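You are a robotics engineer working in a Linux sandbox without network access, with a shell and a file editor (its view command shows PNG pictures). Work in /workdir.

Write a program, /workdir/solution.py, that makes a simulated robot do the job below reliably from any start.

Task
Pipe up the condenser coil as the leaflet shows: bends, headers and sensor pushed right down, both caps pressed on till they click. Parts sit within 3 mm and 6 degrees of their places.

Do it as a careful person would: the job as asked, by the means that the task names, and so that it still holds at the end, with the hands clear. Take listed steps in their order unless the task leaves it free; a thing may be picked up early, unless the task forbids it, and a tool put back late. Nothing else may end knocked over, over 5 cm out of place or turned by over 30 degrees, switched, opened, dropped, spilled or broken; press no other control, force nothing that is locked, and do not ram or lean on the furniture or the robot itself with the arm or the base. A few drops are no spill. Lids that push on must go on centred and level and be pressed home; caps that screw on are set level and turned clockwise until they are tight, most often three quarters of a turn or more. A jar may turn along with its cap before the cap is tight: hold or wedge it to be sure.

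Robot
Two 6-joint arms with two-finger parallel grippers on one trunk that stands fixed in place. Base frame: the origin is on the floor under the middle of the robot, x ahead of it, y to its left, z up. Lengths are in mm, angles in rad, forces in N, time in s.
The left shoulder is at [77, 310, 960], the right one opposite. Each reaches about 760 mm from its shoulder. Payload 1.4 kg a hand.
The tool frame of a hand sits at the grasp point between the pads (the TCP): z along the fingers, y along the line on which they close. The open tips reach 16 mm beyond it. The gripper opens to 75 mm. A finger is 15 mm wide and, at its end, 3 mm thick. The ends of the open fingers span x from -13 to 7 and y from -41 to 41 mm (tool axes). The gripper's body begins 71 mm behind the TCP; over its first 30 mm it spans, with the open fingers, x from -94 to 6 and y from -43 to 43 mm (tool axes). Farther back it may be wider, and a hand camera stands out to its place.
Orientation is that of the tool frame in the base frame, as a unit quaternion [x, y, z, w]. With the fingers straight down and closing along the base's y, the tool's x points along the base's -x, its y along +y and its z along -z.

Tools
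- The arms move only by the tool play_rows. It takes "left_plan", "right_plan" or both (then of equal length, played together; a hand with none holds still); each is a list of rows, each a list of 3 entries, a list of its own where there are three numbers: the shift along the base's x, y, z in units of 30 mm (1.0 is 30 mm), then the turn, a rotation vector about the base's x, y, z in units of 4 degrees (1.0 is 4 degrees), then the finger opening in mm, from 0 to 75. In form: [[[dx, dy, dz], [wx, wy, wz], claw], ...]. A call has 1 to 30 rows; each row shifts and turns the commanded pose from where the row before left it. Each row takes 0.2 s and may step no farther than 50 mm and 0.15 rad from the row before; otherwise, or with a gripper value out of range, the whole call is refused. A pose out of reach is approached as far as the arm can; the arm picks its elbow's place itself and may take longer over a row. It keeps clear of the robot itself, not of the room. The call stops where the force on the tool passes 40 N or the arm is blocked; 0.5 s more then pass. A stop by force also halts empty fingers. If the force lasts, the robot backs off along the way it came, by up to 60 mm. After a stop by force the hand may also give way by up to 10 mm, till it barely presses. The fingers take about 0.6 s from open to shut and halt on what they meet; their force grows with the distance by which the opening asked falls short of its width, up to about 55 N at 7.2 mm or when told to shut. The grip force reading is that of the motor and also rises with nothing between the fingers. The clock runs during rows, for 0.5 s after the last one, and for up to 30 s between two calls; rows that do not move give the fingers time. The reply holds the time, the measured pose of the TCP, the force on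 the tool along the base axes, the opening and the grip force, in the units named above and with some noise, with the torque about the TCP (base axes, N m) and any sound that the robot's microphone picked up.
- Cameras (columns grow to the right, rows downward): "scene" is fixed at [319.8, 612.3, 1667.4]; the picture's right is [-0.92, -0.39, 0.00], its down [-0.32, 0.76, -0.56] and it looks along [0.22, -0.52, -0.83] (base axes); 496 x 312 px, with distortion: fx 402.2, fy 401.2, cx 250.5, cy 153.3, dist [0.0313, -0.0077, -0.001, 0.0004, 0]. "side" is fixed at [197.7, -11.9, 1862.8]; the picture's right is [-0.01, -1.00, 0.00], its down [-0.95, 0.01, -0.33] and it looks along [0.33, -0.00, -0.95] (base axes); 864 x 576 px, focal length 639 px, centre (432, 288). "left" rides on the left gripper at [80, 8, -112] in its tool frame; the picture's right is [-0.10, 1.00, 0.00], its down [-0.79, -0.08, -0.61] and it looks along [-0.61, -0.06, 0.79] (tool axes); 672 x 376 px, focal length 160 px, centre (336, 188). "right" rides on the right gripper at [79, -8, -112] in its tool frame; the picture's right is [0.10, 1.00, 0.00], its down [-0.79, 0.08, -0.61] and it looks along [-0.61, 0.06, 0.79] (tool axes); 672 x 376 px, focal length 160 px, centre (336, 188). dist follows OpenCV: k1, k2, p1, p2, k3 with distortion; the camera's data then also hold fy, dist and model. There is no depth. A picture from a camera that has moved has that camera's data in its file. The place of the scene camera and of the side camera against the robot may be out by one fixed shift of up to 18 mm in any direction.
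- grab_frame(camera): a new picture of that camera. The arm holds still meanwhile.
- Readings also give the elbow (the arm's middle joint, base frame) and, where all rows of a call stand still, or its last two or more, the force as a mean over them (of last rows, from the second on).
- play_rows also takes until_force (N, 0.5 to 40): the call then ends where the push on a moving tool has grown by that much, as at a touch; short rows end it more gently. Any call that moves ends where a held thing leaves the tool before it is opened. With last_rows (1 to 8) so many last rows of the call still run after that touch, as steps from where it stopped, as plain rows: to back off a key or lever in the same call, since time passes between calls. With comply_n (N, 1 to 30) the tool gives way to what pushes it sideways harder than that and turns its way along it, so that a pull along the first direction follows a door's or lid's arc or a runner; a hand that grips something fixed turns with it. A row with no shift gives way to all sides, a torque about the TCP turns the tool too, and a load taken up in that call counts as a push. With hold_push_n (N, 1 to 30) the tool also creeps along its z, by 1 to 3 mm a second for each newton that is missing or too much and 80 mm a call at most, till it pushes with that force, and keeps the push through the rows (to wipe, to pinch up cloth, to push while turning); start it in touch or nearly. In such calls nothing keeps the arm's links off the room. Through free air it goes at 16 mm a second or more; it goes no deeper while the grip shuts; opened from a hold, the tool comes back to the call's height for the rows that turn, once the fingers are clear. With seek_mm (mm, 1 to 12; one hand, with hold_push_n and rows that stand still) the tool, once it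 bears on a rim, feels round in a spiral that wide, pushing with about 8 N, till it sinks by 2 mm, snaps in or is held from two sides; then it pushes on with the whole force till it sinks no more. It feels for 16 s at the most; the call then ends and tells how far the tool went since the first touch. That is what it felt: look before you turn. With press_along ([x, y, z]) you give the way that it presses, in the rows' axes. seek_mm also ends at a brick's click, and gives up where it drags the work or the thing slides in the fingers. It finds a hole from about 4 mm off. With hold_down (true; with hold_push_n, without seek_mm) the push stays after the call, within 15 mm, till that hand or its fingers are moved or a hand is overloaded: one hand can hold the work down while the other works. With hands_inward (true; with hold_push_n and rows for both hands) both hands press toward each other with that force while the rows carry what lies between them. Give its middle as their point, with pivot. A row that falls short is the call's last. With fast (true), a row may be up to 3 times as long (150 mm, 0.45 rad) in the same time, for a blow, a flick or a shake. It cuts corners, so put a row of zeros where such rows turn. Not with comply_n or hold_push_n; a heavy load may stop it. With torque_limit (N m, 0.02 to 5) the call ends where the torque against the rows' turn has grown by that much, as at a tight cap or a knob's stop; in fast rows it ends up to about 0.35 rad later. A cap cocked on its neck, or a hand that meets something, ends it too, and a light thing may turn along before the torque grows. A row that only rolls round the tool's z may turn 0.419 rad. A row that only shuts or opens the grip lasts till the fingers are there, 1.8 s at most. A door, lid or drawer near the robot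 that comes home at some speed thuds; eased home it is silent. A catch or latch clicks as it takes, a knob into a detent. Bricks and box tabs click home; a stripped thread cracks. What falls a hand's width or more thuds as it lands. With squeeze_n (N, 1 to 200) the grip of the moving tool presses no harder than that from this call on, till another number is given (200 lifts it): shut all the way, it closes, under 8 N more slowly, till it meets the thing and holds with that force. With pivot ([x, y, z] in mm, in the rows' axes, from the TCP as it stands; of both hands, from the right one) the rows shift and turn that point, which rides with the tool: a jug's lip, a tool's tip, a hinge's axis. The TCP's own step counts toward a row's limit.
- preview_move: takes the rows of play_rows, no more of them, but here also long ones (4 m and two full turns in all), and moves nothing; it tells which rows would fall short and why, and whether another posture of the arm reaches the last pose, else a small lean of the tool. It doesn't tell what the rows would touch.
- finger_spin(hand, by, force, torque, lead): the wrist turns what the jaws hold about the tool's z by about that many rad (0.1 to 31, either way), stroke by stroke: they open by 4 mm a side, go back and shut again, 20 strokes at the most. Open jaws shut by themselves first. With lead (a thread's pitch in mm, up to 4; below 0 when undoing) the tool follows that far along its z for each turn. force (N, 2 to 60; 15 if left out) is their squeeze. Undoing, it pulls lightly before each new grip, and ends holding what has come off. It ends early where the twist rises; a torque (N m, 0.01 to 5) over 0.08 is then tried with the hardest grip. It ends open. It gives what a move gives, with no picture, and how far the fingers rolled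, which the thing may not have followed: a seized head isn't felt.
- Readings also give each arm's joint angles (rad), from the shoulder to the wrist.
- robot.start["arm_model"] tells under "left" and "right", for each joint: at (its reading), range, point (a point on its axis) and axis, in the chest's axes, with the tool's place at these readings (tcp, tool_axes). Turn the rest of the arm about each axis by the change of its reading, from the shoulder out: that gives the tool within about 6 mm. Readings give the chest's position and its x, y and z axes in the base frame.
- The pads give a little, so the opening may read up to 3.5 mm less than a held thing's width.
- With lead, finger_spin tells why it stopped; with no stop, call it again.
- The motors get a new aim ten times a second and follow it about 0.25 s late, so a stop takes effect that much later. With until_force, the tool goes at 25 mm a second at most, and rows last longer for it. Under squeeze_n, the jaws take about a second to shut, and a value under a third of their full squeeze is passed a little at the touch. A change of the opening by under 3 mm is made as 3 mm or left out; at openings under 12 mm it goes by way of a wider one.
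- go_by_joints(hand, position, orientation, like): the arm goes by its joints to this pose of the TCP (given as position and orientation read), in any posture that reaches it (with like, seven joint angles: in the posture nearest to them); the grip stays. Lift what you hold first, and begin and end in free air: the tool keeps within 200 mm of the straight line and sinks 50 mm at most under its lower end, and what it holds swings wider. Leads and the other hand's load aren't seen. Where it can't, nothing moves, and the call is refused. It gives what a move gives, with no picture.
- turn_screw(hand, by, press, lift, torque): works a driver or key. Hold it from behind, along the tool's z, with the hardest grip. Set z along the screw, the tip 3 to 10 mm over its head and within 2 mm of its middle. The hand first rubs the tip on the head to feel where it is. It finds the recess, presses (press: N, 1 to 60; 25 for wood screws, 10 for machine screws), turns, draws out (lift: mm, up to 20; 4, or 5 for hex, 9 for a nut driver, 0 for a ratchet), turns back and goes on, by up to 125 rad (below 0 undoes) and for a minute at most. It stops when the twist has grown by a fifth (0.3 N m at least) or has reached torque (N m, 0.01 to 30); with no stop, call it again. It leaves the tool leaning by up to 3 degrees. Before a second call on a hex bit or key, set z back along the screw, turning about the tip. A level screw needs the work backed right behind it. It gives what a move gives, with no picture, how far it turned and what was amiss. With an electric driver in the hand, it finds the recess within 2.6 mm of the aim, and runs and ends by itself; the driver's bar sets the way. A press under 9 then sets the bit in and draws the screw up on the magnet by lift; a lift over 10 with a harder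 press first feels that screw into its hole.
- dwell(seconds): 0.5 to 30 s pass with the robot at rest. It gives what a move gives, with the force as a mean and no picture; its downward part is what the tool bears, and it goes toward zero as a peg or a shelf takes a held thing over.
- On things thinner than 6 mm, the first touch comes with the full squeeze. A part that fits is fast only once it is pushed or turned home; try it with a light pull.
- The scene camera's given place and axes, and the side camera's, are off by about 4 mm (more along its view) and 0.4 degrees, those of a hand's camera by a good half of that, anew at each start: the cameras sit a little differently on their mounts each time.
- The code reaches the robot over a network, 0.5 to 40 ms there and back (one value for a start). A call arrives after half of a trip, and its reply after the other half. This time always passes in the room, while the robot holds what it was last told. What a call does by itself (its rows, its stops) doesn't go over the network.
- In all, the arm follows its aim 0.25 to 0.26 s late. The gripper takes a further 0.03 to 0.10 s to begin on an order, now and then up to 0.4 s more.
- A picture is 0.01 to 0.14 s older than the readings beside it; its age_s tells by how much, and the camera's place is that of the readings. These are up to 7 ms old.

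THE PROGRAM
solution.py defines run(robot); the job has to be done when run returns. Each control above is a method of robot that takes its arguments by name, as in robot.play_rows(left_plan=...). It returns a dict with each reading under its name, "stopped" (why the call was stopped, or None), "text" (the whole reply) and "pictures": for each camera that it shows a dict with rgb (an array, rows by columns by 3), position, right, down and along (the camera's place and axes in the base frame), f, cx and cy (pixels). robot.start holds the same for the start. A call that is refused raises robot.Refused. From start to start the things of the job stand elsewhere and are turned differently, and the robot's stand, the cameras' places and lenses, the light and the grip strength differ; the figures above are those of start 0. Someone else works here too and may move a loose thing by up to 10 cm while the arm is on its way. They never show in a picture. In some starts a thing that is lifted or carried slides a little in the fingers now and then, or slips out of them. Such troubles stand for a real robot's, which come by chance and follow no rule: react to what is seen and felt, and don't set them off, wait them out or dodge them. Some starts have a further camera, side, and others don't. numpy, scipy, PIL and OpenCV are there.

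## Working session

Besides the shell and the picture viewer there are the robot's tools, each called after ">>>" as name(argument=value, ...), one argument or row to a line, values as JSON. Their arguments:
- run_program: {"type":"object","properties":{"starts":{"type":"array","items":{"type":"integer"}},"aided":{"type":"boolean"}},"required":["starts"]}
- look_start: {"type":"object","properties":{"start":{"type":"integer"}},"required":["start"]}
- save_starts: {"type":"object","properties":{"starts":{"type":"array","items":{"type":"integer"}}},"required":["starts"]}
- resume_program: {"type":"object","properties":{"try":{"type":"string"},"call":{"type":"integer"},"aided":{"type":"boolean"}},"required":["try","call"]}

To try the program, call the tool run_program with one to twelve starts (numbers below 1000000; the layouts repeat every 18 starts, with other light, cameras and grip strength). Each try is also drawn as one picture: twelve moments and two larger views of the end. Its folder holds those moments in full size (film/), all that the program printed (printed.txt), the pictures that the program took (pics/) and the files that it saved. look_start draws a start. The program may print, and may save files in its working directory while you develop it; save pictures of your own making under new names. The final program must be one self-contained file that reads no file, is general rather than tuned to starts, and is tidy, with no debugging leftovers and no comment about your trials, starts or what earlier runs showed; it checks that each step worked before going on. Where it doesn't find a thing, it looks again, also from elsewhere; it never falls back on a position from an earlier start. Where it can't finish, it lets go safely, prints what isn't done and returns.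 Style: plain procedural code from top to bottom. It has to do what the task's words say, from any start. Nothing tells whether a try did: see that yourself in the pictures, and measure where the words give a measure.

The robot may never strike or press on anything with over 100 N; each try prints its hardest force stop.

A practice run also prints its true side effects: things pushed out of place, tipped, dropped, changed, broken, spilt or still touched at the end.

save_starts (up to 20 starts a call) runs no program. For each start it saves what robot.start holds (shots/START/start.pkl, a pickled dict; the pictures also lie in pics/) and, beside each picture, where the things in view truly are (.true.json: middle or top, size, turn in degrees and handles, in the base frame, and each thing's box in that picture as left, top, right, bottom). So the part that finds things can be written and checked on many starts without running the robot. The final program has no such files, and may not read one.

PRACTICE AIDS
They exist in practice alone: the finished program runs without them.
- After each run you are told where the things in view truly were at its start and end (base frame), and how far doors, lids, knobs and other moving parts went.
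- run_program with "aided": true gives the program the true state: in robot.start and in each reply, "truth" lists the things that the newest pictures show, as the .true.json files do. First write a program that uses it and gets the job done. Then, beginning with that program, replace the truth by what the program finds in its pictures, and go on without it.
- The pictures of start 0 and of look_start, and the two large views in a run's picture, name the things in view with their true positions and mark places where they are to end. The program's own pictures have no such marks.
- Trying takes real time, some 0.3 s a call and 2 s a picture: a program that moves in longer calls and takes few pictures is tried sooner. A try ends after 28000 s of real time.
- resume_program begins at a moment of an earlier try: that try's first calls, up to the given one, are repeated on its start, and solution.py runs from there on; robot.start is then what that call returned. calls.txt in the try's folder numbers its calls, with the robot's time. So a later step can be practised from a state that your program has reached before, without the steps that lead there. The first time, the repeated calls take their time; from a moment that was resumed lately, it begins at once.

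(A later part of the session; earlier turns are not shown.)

```bash
cd /workdir; cat p/g_grasp.py p/i_rake.py
```

```text
# ---------------------------------------------------------------- choosing a grasp

TIP = np.array([3.0, 0, 16])  # the corner of the fingertips that is lowest when the camera is underneath
PAD = np.array([-4.0, 0, 7])  # the middle of the pads' ends
EDGE = np.array([-3.0, 0, 12.5])  # the point of the pads that can meet a thin part that lies on the table
CLEAR = 16  # how much wider than a part the fingers open


def grasp(R, spot, point, width, cost=0.0, dip=0.0):
    """The tool turned by R in a part's axes, with a point of the tool at a spot of the part. It dips lower to grip."""
    return SimpleNamespace(T=frame(R, np.subtract(spot, R @ point)), width=width, cost=cost, dip=dip, blur=0.0)


def pinches(bearings, tilts, height, width, past=0.0, cost=0.0):
    """Grasps of something upright, with a level closing axis and the fingertips at that height, that far past its middle."""
    return [grasp(pointing(0, 0, 0, b, t)[:3, :3], carry(at(0, 0, height, b), (past, 0, 0)), TIP, width, cost + 0.2 * abs(t - 35))
            for b in bearings for t in tilts]


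def cap_grasps(width):
    """The flatter the hand lies, the higher it has to grip to keep its camera off the table."""
    around = range(0, 360, 5)
    return (pinches(around, range(10, 53, 2), 5, width, 1.5) + pinches(around, [54], 8, width, 2, 8)
            + pinches(around, [56], 12.2, width, 0.5, 25))


def tube_grasps(spots, leans, width):
    """Grasps of a tube along x, with the fingers leaning along it."""
    return [grasp(turn('z', side) @ turn('y', np.radians(180 - lean)), spot, PAD, width, 0.15 * abs(lean) + 0.1 * abs(spot[0]))
            for spot in spots for lean in leans for side in (0, np.pi)]


def header_grasps(r, stub):
    """A header is hard to place by eye when the camera looks along it from the level of its tube."""
    grasps = pinches(range(0, 360, 6), range(20, 78, 4), 75, 2 * stub, 3)
    grasps += tube_grasps([(x, 0, 60) for x in (-55, -35, 35, 55)], range(-30, 61, 6), 2 * r)
    for g in grasps:
        g.blur = np.clip(80 - np.linalg.norm((carry(g.T, LENS) - [0, 0, 60])[1:]), 0, 50)
    return grasps


def across(spot, axis, width):
    """A hold on a tube: its spot, the lines along which the fingers may close, and its width."""
    return np.array(spot), ring((0, 0, 0), 1 / 1.004, axis, 60), width


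GRASPS = {
    'bend': pinches((90, -90), range(14, 60, 2), 11.5, 50.8, 1.2) + tube_grasps([(0, 0, 36.65)], range(-30, 64, 3), 12.7),
    'inlet header': header_grasps(9.5, 7.9),
    'outlet header': header_grasps(7.94, 6.35),
    'red cap': cap_grasps(21.3),
    'blue cap': cap_grasps(18),
    'sensor': pinches(range(0, 360, 5), range(10, 66, 3), 30, 15.7, 2.5),
}
HOLDS = {
    'bend': [(np.array([0, 0, 13]), np.array([[1, 0, 0], [-1, 0, 0]]), 50.8)] + [
        across((19.05 * np.cos(a), 0, 17.6 + 19.05 * np.sin(a)), (-np.sin(a), 0, np.cos(a)), 12.7) for a in np.radians(range(30, 151, 30))],
    'inlet header': [across((0, 0, 83), (0, 0, 1), 15.8)] + [across((x, 0, 60), (1, 0, 0), 19) for x in (-25, 25)],
    'outlet header': [across((0, 0, 83), (0, 0, 1), 12.7)] + [across((x, 0, 60), (1, 0, 0), 15.9) for x in (-25, 25)],
    'red cap': [across((0, 0, 10), (0, 0, 1), 21.3)],
    'blue cap': [across((0, 0, 10), (0, 0, 1), 18)],
    'sensor': [across((0, 0, 37), (0, 0, 1), 15.7)],
}
STEADY = ('bend', 'red cap', 'blue cap')  # parts that right themselves when they are stood a little askew
LYING = {'bend': 6.4, 'inlet header': 7, 'outlet header': 6.5, 'red cap': 11, 'blue cap': 9.3, 'sensor': 7.6}  # height of the foot


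def fallen_grasps(part):
    """Grasps of a part that lies anyhow, with a nearly level closing axis and the fingers at any lean."""
    grasps, above = [], part.T[2, :3]
    for spot, lines, width in HOLDS[part.kind]:
        for y in lines[abs(lines @ above) < 0.35]:
            z = (y * (y @ above) - above) / np.sqrt(1 - (y @ above) ** 2)
            grasps += [grasp(np.array([np.cross(y, z), y, z]).T @ turn('y', np.radians(-lean)), spot + 3 * above, point, width,
                             cost + 80 * abs(y @ above) + 0.1 * abs(lean), 3)
                       for lean in range(-39, 53, 3) for point, cost in ((PAD, 0), (EDGE, 12))]
    return grasps


def stances(kind, G):
    """The ways to leave a part on the table that is gripped from G (in its axes), with a merit for each."""
    roll = 0 if kind in TURNS else np.degrees(np.arctan2(G[1, 1], G[0, 1]))
    ways = [(100 - abs(a), up(TABLE) @ twist(np.r_[0, 0, 0, G[:3, 1] * np.radians(a)])) for a in ((0, 7, -7) if kind in STEADY else (0,))]
    ways += [(0, up(TABLE + LYING[kind]) @ frame(turn('x', s * np.pi / 2)) @ at(0, 0, 0, -roll)) for s in (1, -1)]
    return [(merit, T) for merit, T in ways if abs((T @ G)[2, 1]) < 0.27 and (T @ G)[2, 2] < -0.4]


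def bare_table():
    return [np.full(CELLS, TABLE + gap, np.float32) for gap in GAPS]


def leaving_merit(kind, grasps):
    """For each grasp, the merit of the best way in which it can leave the part on the table."""
    merit, points = np.full(len(grasps), NEVER), gripper_points(40)
    for k, g in enumerate(grasps):
        for bonus, T in stances(kind, g.T):
            if carry(T @ g.T, points)[:, 2].min() > TABLE + (3 if bonus else -1):
                merit[k] = max(merit[k], bonus)
    return merit


def opening_for(kind, width, taking=True):
    return width + (26 if taking and kind == 'sensor' else CLEAR)


def ways_round(kind, T):
    return [T @ at(0, 0, 0, angle) for angle in TURNS.get(kind, range(0, 360, 15))]


def ratings(hand, kind, grasps, places, maps, wanted=True, taking=True):
    """The fitness of each wanted grasp for a part at each of these places. Taking it also needs a good view of it."""
    poses, widths, blur = (np.array([getattr(g, name) for g in grasps]) for name in ('T', 'width', 'blur'))
    merit = np.full((len(places), len(poses)), NEVER)
    for width in set(widths):
        points = gripper_points(opening_for(kind, width, taking))
        for row, T in zip(merit, places):
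            some = wanted & (widths == width) & (abs(poses[:, :3, 1] @ T[2, :3]) < (0.4 if taking else 0.27))
            row[some] = fitness(hand, T @ poses[some], maps, points)
            if taking:
                row[some] -= blur[some] + 40 * (1 - in_sight(maps, T @ poses[some], PAD))
    return merit


def plan(parts, grasps, targets, least, whim, wish=None):
    """The best part, hand and grasp, of those with at least that fitness at the part and at one of the targets, if any.

    whim varies the choice, and wish gives each hand a further merit for each grasp.
    """
    kind, options = parts[0].kind, []
    before, after = relief(taking=parts), relief(parts if len(parts) == 1 else ())
    for hand in SIDE:
        taking = ratings(hand, kind, grasps, [part.T for part in parts], before, wish[hand] > NEVER / 2 if wish else True)
        putting = ratings(hand, kind, grasps, targets, after, taking.max(0) >= least, False).max(0) if targets else least
        merit = np.where((taking >= least) & (putting >= least), taking + putting, NEVER)
        merit += S.random.normal(0, whim, merit.shape) - [g.cost for g in grasps] + (wish[hand] if wish else 0)
        for row, part in zip(merit, parts):
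            row += 10 * (part.T[2, 3] < TABLE + 3)
            options.append(SimpleNamespace(merit=row.max(), part=part, hand=hand, grasp=grasps[row.argmax()], targets=targets))
    best = max(options, key=lambda option: option.merit)
    return best if best.merit > NEVER / 2 else None


def free_spots(kind, stance=up(TABLE)):
    """Poses in which such a part can rest on the table in that stance, with room around it."""
    spots = np.array([at(x, y, 0, yaw) for x in range(370, 660, 30) for y in range(-480, 481, 30) for yaw in range(0, 360, 30)])
    around = np.vstack([ring((*X.mean(0)[:2], TABLE + 12.5), r, n=8) for _, X in moved(SHAPES[kind], stance) for r in (8, 20)])
    return spots[clearance(relief(), spots, around) == GAPS[-1]] @ stance


def handy_spots(kind, seat, least):
    """Free places on the table from which a part is taken well with the grasp that best suits its seat."""
    maps, grasps, suits = relief(), GRASPS[kind], {}
    for hand, side in SIDE.items():
        taking = ratings(hand, kind, grasps, [at(430, 250 * side, TABLE, yaw) for yaw in range(0, 360, 30)], bare_table()).max(0)
        seating = ratings(hand, kind, grasps, ways_round(kind, seat), maps, taking=False).max(0)
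        worse = np.minimum(taking, seating)
        suits[hand] = np.where(worse >= least, worse - [g.cost / 2 for g in grasps], NEVER)
    hand = max(SIDE, key=lambda name: suits[name].max())
    if suits[hand].max() == NEVER:
        return []
    g = grasps[suits[hand].argmax()]
    spots = free_spots(kind)
    merit = fitness(hand, spots @ g.T, maps, gripper_points(opening_for(kind, g.width))) - 40 * (1 - in_sight(maps, spots @ g.T, PAD))
    spots, merit = spots[merit >= least], merit[merit >= least]
    merit -= np.linalg.norm(spots[:, :2, 3] - [430, 250 * SIDE[hand]], axis=1) / 100
    return [T for spot in spots[np.argsort(-merit)[:30 if kind in TURNS else 6]] for T in ways_round(kind, spot)]


def choose(parts, job, wish=None):
    """A plan that leads straight to the seat if there is a good one, or else to a spot where the grip is changed."""
    upright = [part for part in parts if lean_of(part.T) < 9 or part is job.part and job.entered]
    fallen = [(part, fallen_grasps(part)) for part in parts if not wish and not any(part is other for other in upright)]
    ways, whim = [(least, direct) for least in (20, 0, -30) for direct in (True, False)], min(2 * job.tries, 8)
    for least, direct in sorted(ways, key=lambda way: job.set_down and not way[1]):
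        option, seats = None, ways_round(job.kind, job.seat)
        if upright:
            targets = seats if direct else handy_spots(job.kind, job.seat, least)
            option = targets and plan(upright, GRASPS[job.kind], targets, least, whim, wish)
        for part, grasps in fallen:
            if not option and direct and job.kind not in STEADY:
                option = plan([part], grasps, seats, least, whim)
            elif not option and not direct:
                option = plan([part], grasps, [], least, whim, dict.fromkeys(SIDE, leaving_merit(job.kind, grasps)))
        if option:
            option.direct = direct
            return option
    return None


# ---------------------------------------------------------------- fetching a cap that is out of reach

STROKE, BEHIND = 24, 25  # how far one stroke draws the cap, and how far behind the cap's middle the leg comes down


def within_reach(cap, T, maps, enough):
    """Whether a cap at T can be taken with some reach and room to spare."""
    hand = near_hand(cap.T[:3, 3])
    poses = at(*T[:3, 3], bearing_of(hand, T)) @ np.array([g.T for g in pinches(range(-45, 46, 15), range(26, 58, 4), 5, 0)])
    return fitness(hand, poses, maps, gripper_points(22 + CLEAR)).max() >= enough


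def rake_poses(spot, bearing):
    """Header poses that dip one leg to the table at a spot, with the rest of the header nearer to the robot."""
    return np.array([at(*spot[:2], TABLE + 5.5, bearing + yaw) @ frame(turn('y', np.radians(dip))) @ at(-2 * PITCH, 0, 0, flip)
                     for yaw in range(-50, 51, 10) for dip in (8, 14) for flip in (0, 180)])


def rake_wish(header, cap):
    """For each hand, how well each grasp of the header suits raking the cap with it."""
    hand, grasps = near_hand(cap.T[:3, 3]), np.array([g.T for g in GRASPS[header.kind]])
    bearing = bearing_of(hand, cap.T)
    spot = carry(at(*cap.T[:3, 3], bearing), (BEHIND, 0, 0))
    merit = np.max([reach_merit(hand, T @ grasps, (0, 30)) for T in rake_poses(spot, bearing)], 0)
    in_view = abs(carry_all(grasps, LENS)[:, 1]) > 50
    by_stub = carry_all(grasps, PAD)[:, 2] > 70
    return {side: np.where(by_stub & (side == hand), merit + 25 * in_view, NEVER) for side in SIDE}


def carry_all(poses, point):
    return poses[:, :3, :3] @ point + poses[:, :3, 3]


def plan_stroke(hand, cap):
    """The header's first pose, relative to the cap's place, and the pull that takes the cap towards a handy spot."""
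    maps, with_cap, points, options = relief([cap]), relief(), hand_points(hand), []
    bearing, rim = bearing_of(hand, cap.T), np.vstack([ring((0, 0, 10), r, n=12) for r in (5, 11)])
    for angle in range(-75, 76, 15):
        way = turn('z', np.radians(bearing + angle))[:, 0]
        for length in range(10, 130, 6):
            goal = frame(p=cap.T[:3, 3] - way * length)
            room = clearance(maps, goal[None], rim)[0]
            if room < 2:
                break
            if within_reach(cap, goal, maps, 42):
                pull = -way * (min(length, STROKE) + BEHIND - 16)
                starts = rake_poses(cap.T[:3, 3] + way * BEHIND, bearing)
                merit = np.min([fitness(hand, frame(p=pull * t) @ holding(hand, starts), maps, points) for t in (0, 0.5, 1)], 0)
                merit -= 0.1 * abs(np.arange(len(starts)) // 4 - 5) * 10
                start = frame(p=-cap.T[:3, 3] * [1, 1, 0]) @ starts[merit.argmax()]
                options.append((merit.max() - 0.3 * length + room, start, pull))
                break
    best = max(options, key=lambda option: option[0], default=(NEVER,))
    return best[1:] if best[0] > NEVER / 2 else None


def far_cap(header):
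    """The cap that belongs on this header, if it stands out of reach."""
    for cap in S.parts:
        if cap.kind == CAPS.get(header.kind) and not cap.seated and not within_reach(cap, cap.T, relief([header, cap]), 35):
            return cap
    return None


def follow(hand, cap):
    """Find the cap again near where it is expected. Tells whether it was seen; it must be if it is in plain view."""
    v = glance(hand)
    f = search(v, cap.shape, cap.T, resting(cap.T, 8, 1.5, 1), (16, 16, 0), others=scenery([cap]) + held_shape(hand, v.T))
    keep('rake', v, Tp=f.T, kind=cap.kind); note('follow', f.score, f.count, f.T[:3, 3], (f.T - cap.T)[:3, 3])
    if f.points > 60 and f.score < 0.3:
        raise Trouble('the cap is not where it was')
    if f.score > 0.5 and f.count > 15:
        cap.T = f.T
    return cap.T is f.T


def rake(hand, cap):
    """Draw a far cap nearer, stroke by stroke, with a leg of the held header."""
    for _ in range(8):
        stroke = None if within_reach(cap, cap.T, relief([cap]), 37) else plan_stroke(hand, cap)
        if stroke is None:
            return
        start, pull = stroke
        note('stroke', cap.T[:2, 3], pull, yaw_of(start))
        travel(hand, raised(hand, holding(hand, at(*cap.T[:2, 3], 0) @ start), 50))
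        see_held(hand)
        for height, within in ((30, 3), (22, 1.5)):
            follow(hand, cap)
            settle(hand, holding(hand, at(*cap.T[:2, 3], height) @ start), foot(hand), within)
        T, way = holding(hand, at(*cap.T[:2, 3], 0) @ start), pull / np.linalg.norm(pull)
        glide(hand, T)
        note('down', miss(hand, T, foot(hand)))
        glide(hand, frame(p=pull) @ T, 2)
        note('pulled', miss(hand, frame(p=pull) @ T, foot(hand)))
        glide(hand, frame(p=pull - 8 * way + [0, 0, 30]) @ T)
        cap.T = frame(p=pull - (BEHIND - 16) * way) @ cap.T
        if not follow(hand, cap):
            travel(hand, raised(hand, tool_pose(hand), 90))
            follow(hand, cap)
```

```bash
cd /workdir; cat p/h_work.py
```

```text
# ---------------------------------------------------------------- taking a part and seating it

def part_pose(hand):
    return tool_pose(hand) @ camera_mount(hand) @ S.arms[hand].held.grip


def foot(hand):
    """The foot of the held part, in the tool's axes."""
    return (camera_mount(hand) @ S.arms[hand].held.grip)[:3, 3]


def holding(hand, T):
    """The tool pose that puts the held part at T."""
    return T @ inv(camera_mount(hand) @ S.arms[hand].held.grip)


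def check_hold(hand):
    if S.reading[hand + '_width'] < 6:
        raise Trouble('the part is not in the hand')


def close_in(hand, part, f, g, goal, within):
    """Bring the open fingers to where goal puts them for that grasp, and fit the part again from there."""
    shake = adjoint(g.T) @ spread(0.7, 1.3, 0.7, 0.15, 0.15, 0.15) @ adjoint(g.T).T
    part.T = f.T
    settle(hand, goal, PAD, within, height=within + 0.5)
    v = glance(hand)
    f = fit([v], part.shape, f.T, f.cov + shake, (4, 3, 2, 1.5, 1.5), scenery([part]))
    keep('pre', v, Tp=f.T, kind=part.kind); note('found', f.score, f.count, deg(untwist(inv(part.T) @ f.T)))
    if f.points > 40 and f.score < 0.45:
        raise Trouble('the part is not where it was')
    return f


def pick(option):
    """Look at the part from three heights on the way down to it, and grip it; a little deeper if the grip is poor."""
    hand, part, g = option.hand, option.part, option.grasp
    opening = opening_for(part.kind, g.width)
    use(hand)
    travel(hand, raised(hand, part.T @ g.T, 60), opening)
    v = glance(hand)
    f = search(v, part.shape, part.T, resting(part.T, 8, 2, 1), (14, 14, 0), others=scenery([part]))
    keep('pre', v, Tp=f.T, kind=part.kind); note('found', f.score, f.count, deg(untwist(inv(part.T) @ f.T)))
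    if f.score < 0.45 or np.linalg.norm((f.T - part.T)[:3, 3]) > 12:
        raise Trouble('the part is not where it was')
    f = close_in(hand, part, f, g, raised(hand, f.T @ g.T, 25), 3)
    for deeper, slack in ((0, 1.85), (1.3, 2.1), (1.3, 3)):
        for _ in range(3):
            f = close_in(hand, part, f, g, up(-g.dip) @ f.T @ g.T @ up(deeper), 1.6)
            aside = carry(inv(tool_pose(hand)) @ up(-g.dip) @ f.T @ g.T @ up(deeper), PAD) - PAD
            note('aside', aside)
            if np.linalg.norm(aside * [1, 0.6, 1]) < 2:
                break
        part.grip = part.gripped = inv(tool_pose(hand) @ frame(p=(0, aside[1], 0)) @ camera_mount(hand)) @ f.T
        width = set_fingers(hand, 0)
        note('grip', width, g.width)
        if -slack < width - g.width < 3:
            S.arms[hand].held, part.T, part.seated, part.done = part, None, False, False
            return
        set_fingers(hand, opening)
    raise Trouble('the grip missed')


def lift(hand, height):
    if glide(hand, up(height) @ tool_pose(hand)):
        raise Trouble('the part could not be lifted')
    check_hold(hand)


def see_held(hand, needed=True):
    """Correct the arm's place and the grip on the held part from a picture, also where it has slid or swung in the fingers."""
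    check_hold(hand)
    part, v, others = S.arms[hand].held, look(hand), scenery()
    T, pads = v.T @ part.gripped, tool_pose(hand) @ frame(p=PAD)
    A = adjoint(inv(T) @ pads)
    firm, loose, far = spread(1, 1, 1, 2, 2, 2), A @ spread(2.5, 1, 2.5, 5, 6, 5) @ A.T, (6, 4, 3, 2, 1.5, 1.5)
    if part.kind in CAPS:  # a header swings easily in the fingers, and shows it well
        f = fit([v], part.shape, v.T @ part.grip, loose, far, others, T)
    else:
        f = fit([v], part.shape, v.T @ part.grip, firm, others=others, expected=T)
    keep('held', v, Tp=f.T, kind=part.kind, gripped=T); note('held', v.anchored, untwist(S.arms[hand].drift)[:3], f.score, f.count, deg(untwist(inv(T) @ f.T)), S.reading[hand + '_width'])
    slid = [(up(-drop) @ T, T) for drop in (-4, 0, 4, 8, 12)]
    swung = [(pads @ frame(turn('y', np.radians(a))) @ inv(pads) @ T,) * 2 for a in range(-75, 76, 15)]
    for guesses, doubt, poor, gain in ((slid, firm, 0.72, 1.25), (slid, loose, 0.55, 1.4), (swung, loose, 0.45, 1.4)):
        if f.score < poor:
            doubt = doubt + resting(T, 0, 6, 0)
            other = max((fit([v], part.shape, start, doubt, far, others, expected) for start, expected in guesses), key=worth)
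            if other.score > 0.6 and worth(other) > max(gain * worth(f), 15):
                f, part.gripped = other, inv(v.T) @ other.T
            keep('slid', v, Tp=other.T, kind=part.kind); note('slid', other.score, other.count, f is other, (other.T - T)[:3, 3], deg(untwist(inv(T) @ other.T))[3:])
    if f.score > 0.3:
        part.grip = inv(v.T) @ f.T
    elif needed:
        raise Trouble('the part is not seen in the hand')


def best_way(hand, seat):
    """The way round in which the held part, as it is gripped, goes best into its seat."""
    targets, maps, width = np.array(ways_round(S.arms[hand].held.kind, seat)), relief(), S.reading[hand + '_width']
    merit = fitness(hand, up(6) @ holding(hand, targets), maps, gripper_points(width + 4))
    if merit.max() < NEVER / 2:
        raise Trouble('the grip does not suit the seat')
    return targets[np.argmax(merit + np.maximum(fitness(hand, holding(hand, targets), maps, gripper_points(width + CLEAR)), -50))]


def skid(hand, T):
    """How far the foot of a part held at T skids on a rim for each mm that the hand goes on down."""
    q, point = joints_for(hand, holding(hand, T)), foot(hand)
    way = carry(forward(hand, q + torques(hand, q, [0, 0, 0.01], point) / STIFFNESS), point) - carry(forward(hand, q), point)
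    return way * [1, 1, 0] / way[2]


def proud(hand, target):
    """How high the held part is above its seat."""
    check_hold(hand)
    return (part_pose(hand) - target)[2, 3]


def half_span(kind):
    """How far a part's legs are from its middle."""
    return 2 * PITCH if kind in CAPS else PITCH / 2 * (kind == 'bend')


def astray(kind, T, target):
    """How far beside its place the worse leg of a part is."""
    legs = [[s * half_span(kind), 0, 0] for s in (1, -1)]
    return np.linalg.norm((carry(T, legs) - carry(target, legs))[:, :2], axis=1).max()


def line_up(hand, T):
    """Bring the held part to T in free air, by eye."""
    kind = S.arms[hand].held.kind
    settle(hand, holding(hand, up(9) @ T), foot(hand), 3, height=6)
    for count in range(5):
        see_held(hand)
        note('hover', (part_pose(hand) - T)[:3, 3], np.degrees(part_pose(hand)[:2, 2]), astray(kind, part_pose(hand), T))
        if count and astray(kind, part_pose(hand), T) < 1.4 + half_span(kind) / 100:
            break
        settle(hand, holding(hand, T), foot(hand), 1.1, 3)


def wiggle(hand, T, sunk):
    """Press the held part lightly on a rim while circling and twisting it a little, until it sinks that far."""
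    twisting = min(140 / max(half_span(S.arms[hand].held.kind), 1), 6)
    for first in range(0, 60, 20):
        way = []
        for k in range(first, first + 20):
            size = min(k / 14, 1)
            shift = at(3 * size * np.cos(k * 0.24), 3 * size * np.sin(k * 0.24), 0, twisting * size * np.sin(k * 0.55))
            q = joints_for(hand, holding(hand, T @ shift))
            way.append(q + torques(hand, q, [0, 0, -1.7], foot(hand)) / STIFFNESS)
        if play(hand, steps(hand, commanded(hand), way[0], 5) + trembling(way, 1.4, 1.4)) or proud(hand, T) < -sunk:
            break


def away(hand, T):
    """The level direction from the hand's camera to a part held at T, along which it is judged least well."""
    sight = (T - holding(hand, T) @ camera_mount(hand))[:3, 3] * [1, 1, 0]
    return sight / np.linalg.norm(sight)


def hemmed_in(hand):
    """Whether the held part is stopped both ways when it is nudged to and fro, as it is inside a tube but not beside it."""
    T = part_pose(hand)
    for way in (-away(hand, T), away(hand, T)):
        glide(hand, holding(hand, frame(p=8 * way) @ T), 2)
        note('nudged', (part_pose(hand) - T)[:3, 3] @ way, (part_pose(hand) - T)[:3, 3])
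        if (part_pose(hand) - T)[:3, 3] @ way > 5:
            return False
    glide(hand, holding(hand, T), 2)
    return True


def insert(hand, target, depth, beyond):
    """Lower the held part into its seat, aiming that far beyond it. Tells whether it is seen to have gone in."""
    aim = frame(p=beyond * away(hand, target) - 3 * skid(hand, target)) @ target
    note('aim', (aim - target)[:2, 3])
    line_up(hand, up(depth + 7) @ aim)
    for height in (depth - 7, max(depth - 14, -2)):
        glide(hand, holding(hand, up(height) @ aim), 1.5)
        note('sunk', (part_pose(hand) - target)[:3, 3], np.degrees(part_pose(hand)[:2, 2]))
    if proud(hand, target) > depth - 6:
        wiggle(hand, target @ up(depth - 1), 5)
        note('wiggled', (part_pose(hand) - target)[:3, 3], np.degrees(part_pose(hand)[:2, 2]))
    if not -6 < proud(hand, target) < depth - 5:
        return False
    glide(hand, holding(hand, up(max(proud(hand, target) - 5, -2)) @ target), 1.5)
    see_held(hand)
    note('centred', (part_pose(hand) - target)[:3, 3], np.degrees(part_pose(hand)[:2, 2]), astray(S.arms[hand].held.kind, part_pose(hand), target))
    return astray(S.arms[hand].held.kind, part_pose(hand), target) < 4.5 and -6 < proud(hand, target) < depth - 5


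def push_down(hand, target):
    """Take the held part right down in its seat and hold it upright there."""
    for force in (0, 4, 0):
        if proud(hand, target) < 4 and lean_of(part_pose(hand)) < 2:
            break
        if force and proud(hand, target) >= 4:
            glide(hand, holding(hand, target), 3, force, foot(hand))
        glide(hand, holding(hand, up(-2) @ target), 2)
        see_held(hand)
        note('pushed', (part_pose(hand) - target)[:3, 3], np.degrees(part_pose(hand)[:2, 2]))


def thrust(hand, target, forces):
    """Lean on the held part as hard as the wrist allows, then give it short thrusts until it is heard to click.

    This ends at once where the part turns out not to rest on anything.
    """
    T, point = holding(hand, up(proud(hand, target)) @ target), foot(hand)
    rest = joints_for(hand, T)
    yields = torques(hand, rest, [0, 0, -1], point) / STIFFNESS
    steady = min(7, 0.11 / abs(yields[3:]).max())
    base = rest + yields * steady
    stopped = glide(hand, T, 8, steady, point)
    for force in forces:
        if stopped or clicked() or proud(hand, target) < -7:
            break
        way = steps(hand, base, rest + yields * force, 140, 0.4)
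        stopped = play(hand, steps(hand, commanded(hand), base, 10)) or play(hand, way + way[-2::-1] + [base], fast=True)
        note('thrust', force, (part_pose(hand) - target)[:3, 3], S.heard)
    glide(hand, holding(hand, up(np.clip(proud(hand, target), -1, 4)) @ target), 8)


def clicked():
    return any('snap' in sound or 'click' in sound for sound in S.heard)


def release(hand, T):
    """Let go of the held part, which is expected at T, and lift the hand clear."""
    arm = S.arms[hand]
    part, arm.held = arm.held, None
    part.T = T
    set_fingers(hand, min(S.reading[hand + '_width'] + CLEAR, 75))
    glide(hand, raised(hand, tool_pose(hand), 30))
    return part


def resting_place(hand, handy):
    """Where to leave the held part: at one of the handy poses, else upright, else lying so that it can be raised."""
    kind, maps, options = S.arms[hand].held.kind, relief(), []
    points = gripper_points(min(S.reading[hand + '_width'] + CLEAR, 75))
    room = cv2.distanceTransform((maps[0] <= TABLE).astype(np.uint8), cv2.DIST_L2, 3) * CELL
    groups = [(bonus, free_spots(kind, stance)) for bonus, stance in stances(kind, holding(hand, np.eye(4)))]
    for bonus, spots in groups + [(200, np.array(handy))] * bool(handy):
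        i, j = ((spots[:, :2, 3] - CORNER) / CELL).astype(int).T
        merit = bonus + fitness(hand, up(0 if bonus else 5) @ holding(hand, spots), maps, points) + np.minimum(room[i, j], 80) / 4
        if not bonus:
            raising = [pointing(*carry(T, HOLDS[kind][0][0]) + [0, 0, 8], np.degrees(np.arctan2(*-T[1::-1, 2])), 35, 180) for T in spots]
            merit += np.maximum(fitness(hand, np.reshape(raising, (-1, 4, 4)), maps, points), -30) - 50
        options += zip(merit - np.linalg.norm(spots[:, :2, 3] - [430, 250 * SIDE[hand]], axis=1) / 50, spots)
    merit, T = max(options, key=lambda option: option[0], default=(NEVER, None))
    note('rest', merit, T[:3, 3] if options else 0, lean_of(T) if options else 0)
    if merit < NEVER / 2:
        raise Trouble('there is no place to leave the part')
    return T


def stand(hand, handy=()):
    """Leave the held part on the table."""
    see_held(hand, False)
    T, part = resting_place(hand, handy), S.arms[hand].held
    travel(hand, raised(hand, holding(hand, T), 45))
    see_held(hand, False)
    settle(hand, holding(hand, up(12) @ T), foot(hand), 3)
    see_held(hand, False)
    glide(hand, holding(hand, T), 1.5, 3.5, carry(camera_mount(hand) @ part.grip, middle_of(part.kind)))
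    note('stood', (part_pose(hand) - T)[:3, 3], np.degrees(part_pose(hand)[:2, 2]))
    rest = levelled(part.kind, part_pose(hand))
    release(hand, up((T - rest)[2, 3]) @ rest)


def measure(views, part, target):
    """The best fit of a part that should be in its seat, from the nearest pictures together and from each alone."""
    near = sorted((v for v in views if v.anchored), key=lambda v: np.linalg.norm((v.T - target)[:3, 3]))[:3] or views[:1]
    others, doubt = scenery([part]), spread(0.8, 0.8, 5, 4, 4, 1.5)
    for group in [near] * (len(near) > 1) + [[v] for v in near]:
        f = fit(group, part.shape, target, doubt, (5, 4, 3, 2, 1.5, 1.5), others)
        keep('free', group[0], Tp=f.T, kind=part.kind); note('seen', part.kind, len(group), group[0].anchored, f.score, f.count, (f.T - target)[:3, 3], np.degrees(f.T[:2, 2]))
        if f.score > 0.55 and f.count > 25:
            return f.T
    return None


def judge(views, job):
    """Measure a job's part. Tells whether it is right down and upright, or None if the pictures do not show that.

    A cap that has clicked is one piece with its header, so that is measured in its place.
    """
    base = job.on or job
    T = measure(views, base.part, base.seat)
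    if T is None:
        return None
    good = abs(T - base.seat)[2, 3] < 2.5 and lean_of(T) < (3 if base.kind in CAPS else 8)
    base.part.T = base.seat if good else T
    job.part.T, job.part.done = base.part.T @ inv(base.seat) @ job.seat, good
    job.entered = astray(base.kind, T, base.seat) < 3.5 and (T - base.seat)[2, 3] < base.depth - 5
    base.part.done = base.part.done and job.entered
    return good


def put(hand, job):
    """Bring the held part over its seat and put it in; a cap until it clicks. Tells which way round it went in."""
    S.heard = []
    for beyond in (0, 2, -2, 0, 3.5, -3.5, 1, -1):
        target = best_way(hand, job.seat)
        travel(hand, raised(hand, holding(hand, target), job.depth + 35))
        see_held(hand)
        if insert(hand, target, job.depth, beyond) and (job.kind != 'sensor' or hemmed_in(hand)):
            push_down(hand, target)
            if job.forces:
                thrust(hand, target, job.forces)
            if clicked() or not job.on:
                return target
        lift(hand, job.depth + 15 - proud(hand, target))
    raise Trouble('the part does not go home')


def check_seat(hand, job):
    """Judge a job's part from close by, and forget it if it is not seen in its seat."""
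    if judge(close_views(hand, (job.on or job).seat[:3, 3] + [0, 0, 30]), job) is None:
        forget(job.part)
        job.part = None


def leave(hand, job, target):
    """Let go of a part in its seat and check it, from several sides if need be."""
    job.part, job.seat = release(hand, target), target
    job.part.seated = True
    if not judge([look(hand)], job):
        check_seat(hand, job)
        if not job.part:
            raise Trouble('the part is not seen in its seat')
```

```bash
cd /workdir; cat p/k_job.py p/x_dev.py p/x8.py p/x9.py p/x9a.py
```

```text
# ---------------------------------------------------------------- the job

TRIES = 10


def seat(a, b):
    """Where the foot of a part that joins two mouths belongs."""
    across = MOUTHS[b] - MOUTHS[a]
    return S.coil @ at(*(MOUTHS[a] + MOUTHS[b])[:2] / 2, -12.5, np.degrees(np.arctan2(across[1], across[0])))


def list_jobs():
    """The leaflet's steps, each with the part's seat, how deep it goes in, the thrusts it may need and what it sits on."""
    def job(kind, T, depth=12.5, forces=(), on=None):
        return SimpleNamespace(kind=kind, seat=T, depth=depth, forces=forces, on=on, part=None, entered=False,
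                               set_down=False, tries=0)

    in_rows, diagonal = [(1, 2), (5, 6), (9, 10), (13, 14), (17, 18), (21, 22)], [(8, 16), (3, 11), (12, 20), (7, 15)]
    headers = [job('inlet header', seat(0, 4)), job('outlet header', seat(19, 23))]
    caps = [job(CAPS[on.kind], on.seat @ up(81), 15, (16, 20, 25, 30, 36, 44, 52), on) for on in headers]
    sensor = job('sensor', S.coil @ at(*WELL) @ up(-24), 24, (12,))
    return [job('bend', seat(*pair)) for pair in in_rows + diagonal] + headers + caps + [sensor]


def finished(job):
    return job.part is not None and job.part.done


def free_hand():
    """Lift the working hand clear, and leave what it still holds on the table. Tells whether a part has been lost."""
    hand = S.busy
    for _ in range(2):
        try:
            glide(hand, raised(hand, tool_pose(hand), 40))
            if S.arms[hand].held and S.reading[hand + '_width'] >= 6:
                stand(hand)
            break
        except Trouble as trouble:
            print(trouble)
    lost, S.arms[hand].held = S.arms[hand].held, None
    if lost:
        set_fingers(hand, 75)
        forget(lost)
    return lost is not None


def recover(job):
    """After trouble with a job: free the hand, see whether a lost part has gone into the seat, and find the rest afresh."""
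    if S.busy and free_hand() and (clicked() or not job.on):
        job.part = new_part(job.kind, job.seat)
        job.part.seated = True
        check_seat(S.busy, job)
    elif job.part and not job.part.done and not job.on:
        forget(job.part)
        job.part = None
    survey()


def attempt(job):
    """Take a part for this job and seat it, or bring it to where it can be gripped better."""
    parts = [job.part] if job.part else [part for part in S.parts if part.kind == job.kind and not part.seated]
    parts = [part for part in parts if part.T[2, 3] > MOUTH + PLATE - 10] or parts  # one on the coil may be in the way
    if not parts:
        raise Trouble('the part is not found')
    cap = far_cap(parts[0]) if job.kind in CAPS else None
    option = cap and choose(parts, job, rake_wish(parts[0], cap))
    if not option:
        cap, option = None, choose(parts, job)
    if not option:
        if job.on and far_cap(job.on.part):  # the header has to come off again, to rake the cap nearer
            job.on.part.done = False
        raise Trouble('the part is out of reach')
    say_plan(option)
    hand, in_place, S.heard = option.hand, job.part and job.entered and option.direct and not cap, []
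    pick(option)
    job.part, job.set_down = None, not option.direct
    if in_place:
        target = min(ways_round(job.kind, job.seat), key=lambda T: np.linalg.norm(T - part_pose(hand)))
        see_held(hand)
        push_down(hand, target)
        return leave(hand, job, target)
    lift(hand, 30)
    if cap:
        rake(hand, cap)
    if option.direct:
        leave(hand, job, put(hand, job))
    else:
        stand(hand, option.targets)


def next_job(jobs):
    """The first step that is not done, can be done now and has not been given up."""
    ready = [job for job in jobs if not finished(job) and job.tries < TRIES and (job.on is None or finished(job.on))]
    return ready[0] if ready else None


def work(jobs):
    while next_job(jobs):
        job = next_job(jobs)
        try:
            if S.upset:
                recover(S.upset)
                S.upset = None
            if not finished(job):
                attempt(job)
        except Trouble as trouble:
            print(f'{job.kind}: {trouble}', S.reading['time'], S.heard)
            S.upset = S.upset or job
        job.tries += 1


def inspect(jobs):
    """Measure all seated parts again from both hands."""
    views = []
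    for hand, side in SIDE.items():
        views += close_views(hand, carry(S.coil, (0, 90 * side, 40)))
    for v in views: keep('end', v, anchored=v.anchored)
    for job in filter(finished, jobs):
        if not any(other.on is job and other.part for other in jobs):
            judge(views, job)


def set_up(robot):
    S.robot, S.reading, S.random = robot, robot.start, np.random.default_rng(0)
    S.arms, S.parts, S.fixtures, S.heard, S.busy, S.upset = {}, [], [], [], None, None
    v = view(robot.start['pictures']['scene'])
    rough = spot_coil(v, np.array([640, 25, MOUTH]), (150, 225, 0), range(-12, 13, 4))
    S.coil = fit([v], COIL, rough, spread(10, 10, 0.1, 0.01, 0.01, 3), (2, 1.5, 1.5)).T
    for hand in SIDE:
        set_up_arm(hand)
    for hand in SIDE:
        travel(hand, rest_pose(hand))


import pickle, time
np.set_printoptions(precision=2, suppress=True, linewidth=200)
LOG=[]
def deg(v): return np.r_[v[:3],np.degrees(v[3:])]
def keep(tag,v,**k):
    LOG.append(dict(tag=tag,T=v.T,rgb=cv2.imencode('.jpg',v.rgb.astype(np.uint8)[...,::-1],[1,97,cv2.IMWRITE_JPEG_SAMPLING_FACTOR,cv2.IMWRITE_JPEG_SAMPLING_FACTOR_444])[1],f=v.f,c=v.c,dist=v.dist,blind=v.blind,coil=S.coil,parts=[(p.kind,p.T) for p in S.parts],time=S.reading['time'],truth=getattr(S,'truth',None),**k))
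def dump(): pickle.dump(LOG,open('log.pkl','wb'))
def truth(name,near=None):
    t=[a for a in S.truth if name in a['name']]
    if near is not None: t=[min(t,key=lambda a:np.linalg.norm(np.array(a['centre'])-near))]
    return t
import builtins
def print(*a,**k):
    with open('notes.txt','a') as f: builtins.print(*a,**k,file=f)
    if 'x_quiet' not in globals() or not a[0].startswith((' ','PLAN')): builtins.print(*a,**k)
def note(*a): print('   ',*[round(float(x),2) if isinstance(x,(float,np.floating)) else x for x in a])
def say_plan(o):
    T=o.part.T@o.grasp.T; U=[t@o.grasp.T for t in o.targets] or [T]; pts=gripper_points(opening_for(o.part.kind,o.grasp.width)); U=U[fitness(o.hand,np.array(U),relief([o.part]),pts).argmax()]
    print('PLAN %.0fs'%S.reading['time'],'' if getattr(o,'direct',1) else 'VIA',o.part.kind,o.hand,round(o.merit),o.part.T[:3,3].round(),'lean',round(lean_of(o.part.T)),'tilt',round((180-lean_of(T))*np.sign(-T[2,0])),'cant',round(np.degrees(np.arcsin(T[2,1]))),o.grasp.width,'margin',margin(o.hand,np.array([T,U])).round(),'gap',clearance(relief(taking=[o.part]),np.array([T,U]),pts),'sight %.1f'%in_sight(relief(taking=[o.part]),T[None],PAD)[0])
x_quiet=1
def run(robot):
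    jobs=[]
    try:
        grab=robot.grab_frame
        class Wrap:
            def __getattr__(self,n): return getattr(robot,n)
            def grab_frame(self,**k):
                r=grab(**k); S.truth=r.get('truth'); return r
        set_up(Wrap()); jobs=list_jobs(); S.upset=jobs[0]
        work(jobs)
        inspect(jobs)
        work(jobs)
        use(None)
    finally:
        dump(); print('done',''.join(str(int(finished(j))) for j in jobs),S.reading['time'])
x_quiet=1
def drop_test(robot,which,drops):
    global play
    jobs=[]; real=play
    rng=np.random.default_rng(int(abs(sum(robot.start['left_position'])*1000+robot.start['pictures']['scene']['rgb'].sum()))%10**8)
    def fake(hand,joints,opening=None,**o):
        import inspect as I
        names=[f.function for f in I.stack(0)[1:4]]; job=next_job(jobs)
        if S.arms[hand].held and names[:2]==['travel','put'] and getattr(job,'drop',0):
            job.drop-=1; k=int(rng.integers(2,max(3,min(len(joints)-2,14))))
            real(hand,joints[:k]); T=part_pose(hand); real(hand,[joints[k-1]]*2,min(S.reading[hand+'_width']+25,75)); real(hand,[joints[k-1]]*2,0)
            print('DROP',job.kind,k,len(joints),T[:3,3].round(),S.reading['time'])
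            return 'dropped'
        return real(hand,joints,opening,**o)
    play=fake
    try:
        grab=robot.grab_frame
        class Wrap:
            def __getattr__(self,n): return getattr(robot,n)
            def grab_frame(self,**k):
                r=grab(**k); S.truth=r.get('truth'); return r
        set_up(Wrap()); every=list_jobs(); jobs+=[every[k] for k in which]; S.upset=jobs[0]
        for k in drops: every[k].drop=1
        global choose
        base=choose
        def eager(parts,job,wish=None):
            fallen=[p for p in parts if lean_of(p.T)>9]
            return (fallen and base(fallen,job,wish)) or base(parts,job,wish)
        choose=eager
        work(jobs)
        use(None)
    finally:
        dump(); print('done',''.join(str(int(finished(j))) for j in jobs),S.reading['time'])
def run(robot): drop_test(robot,[0,14],[0,14])
```

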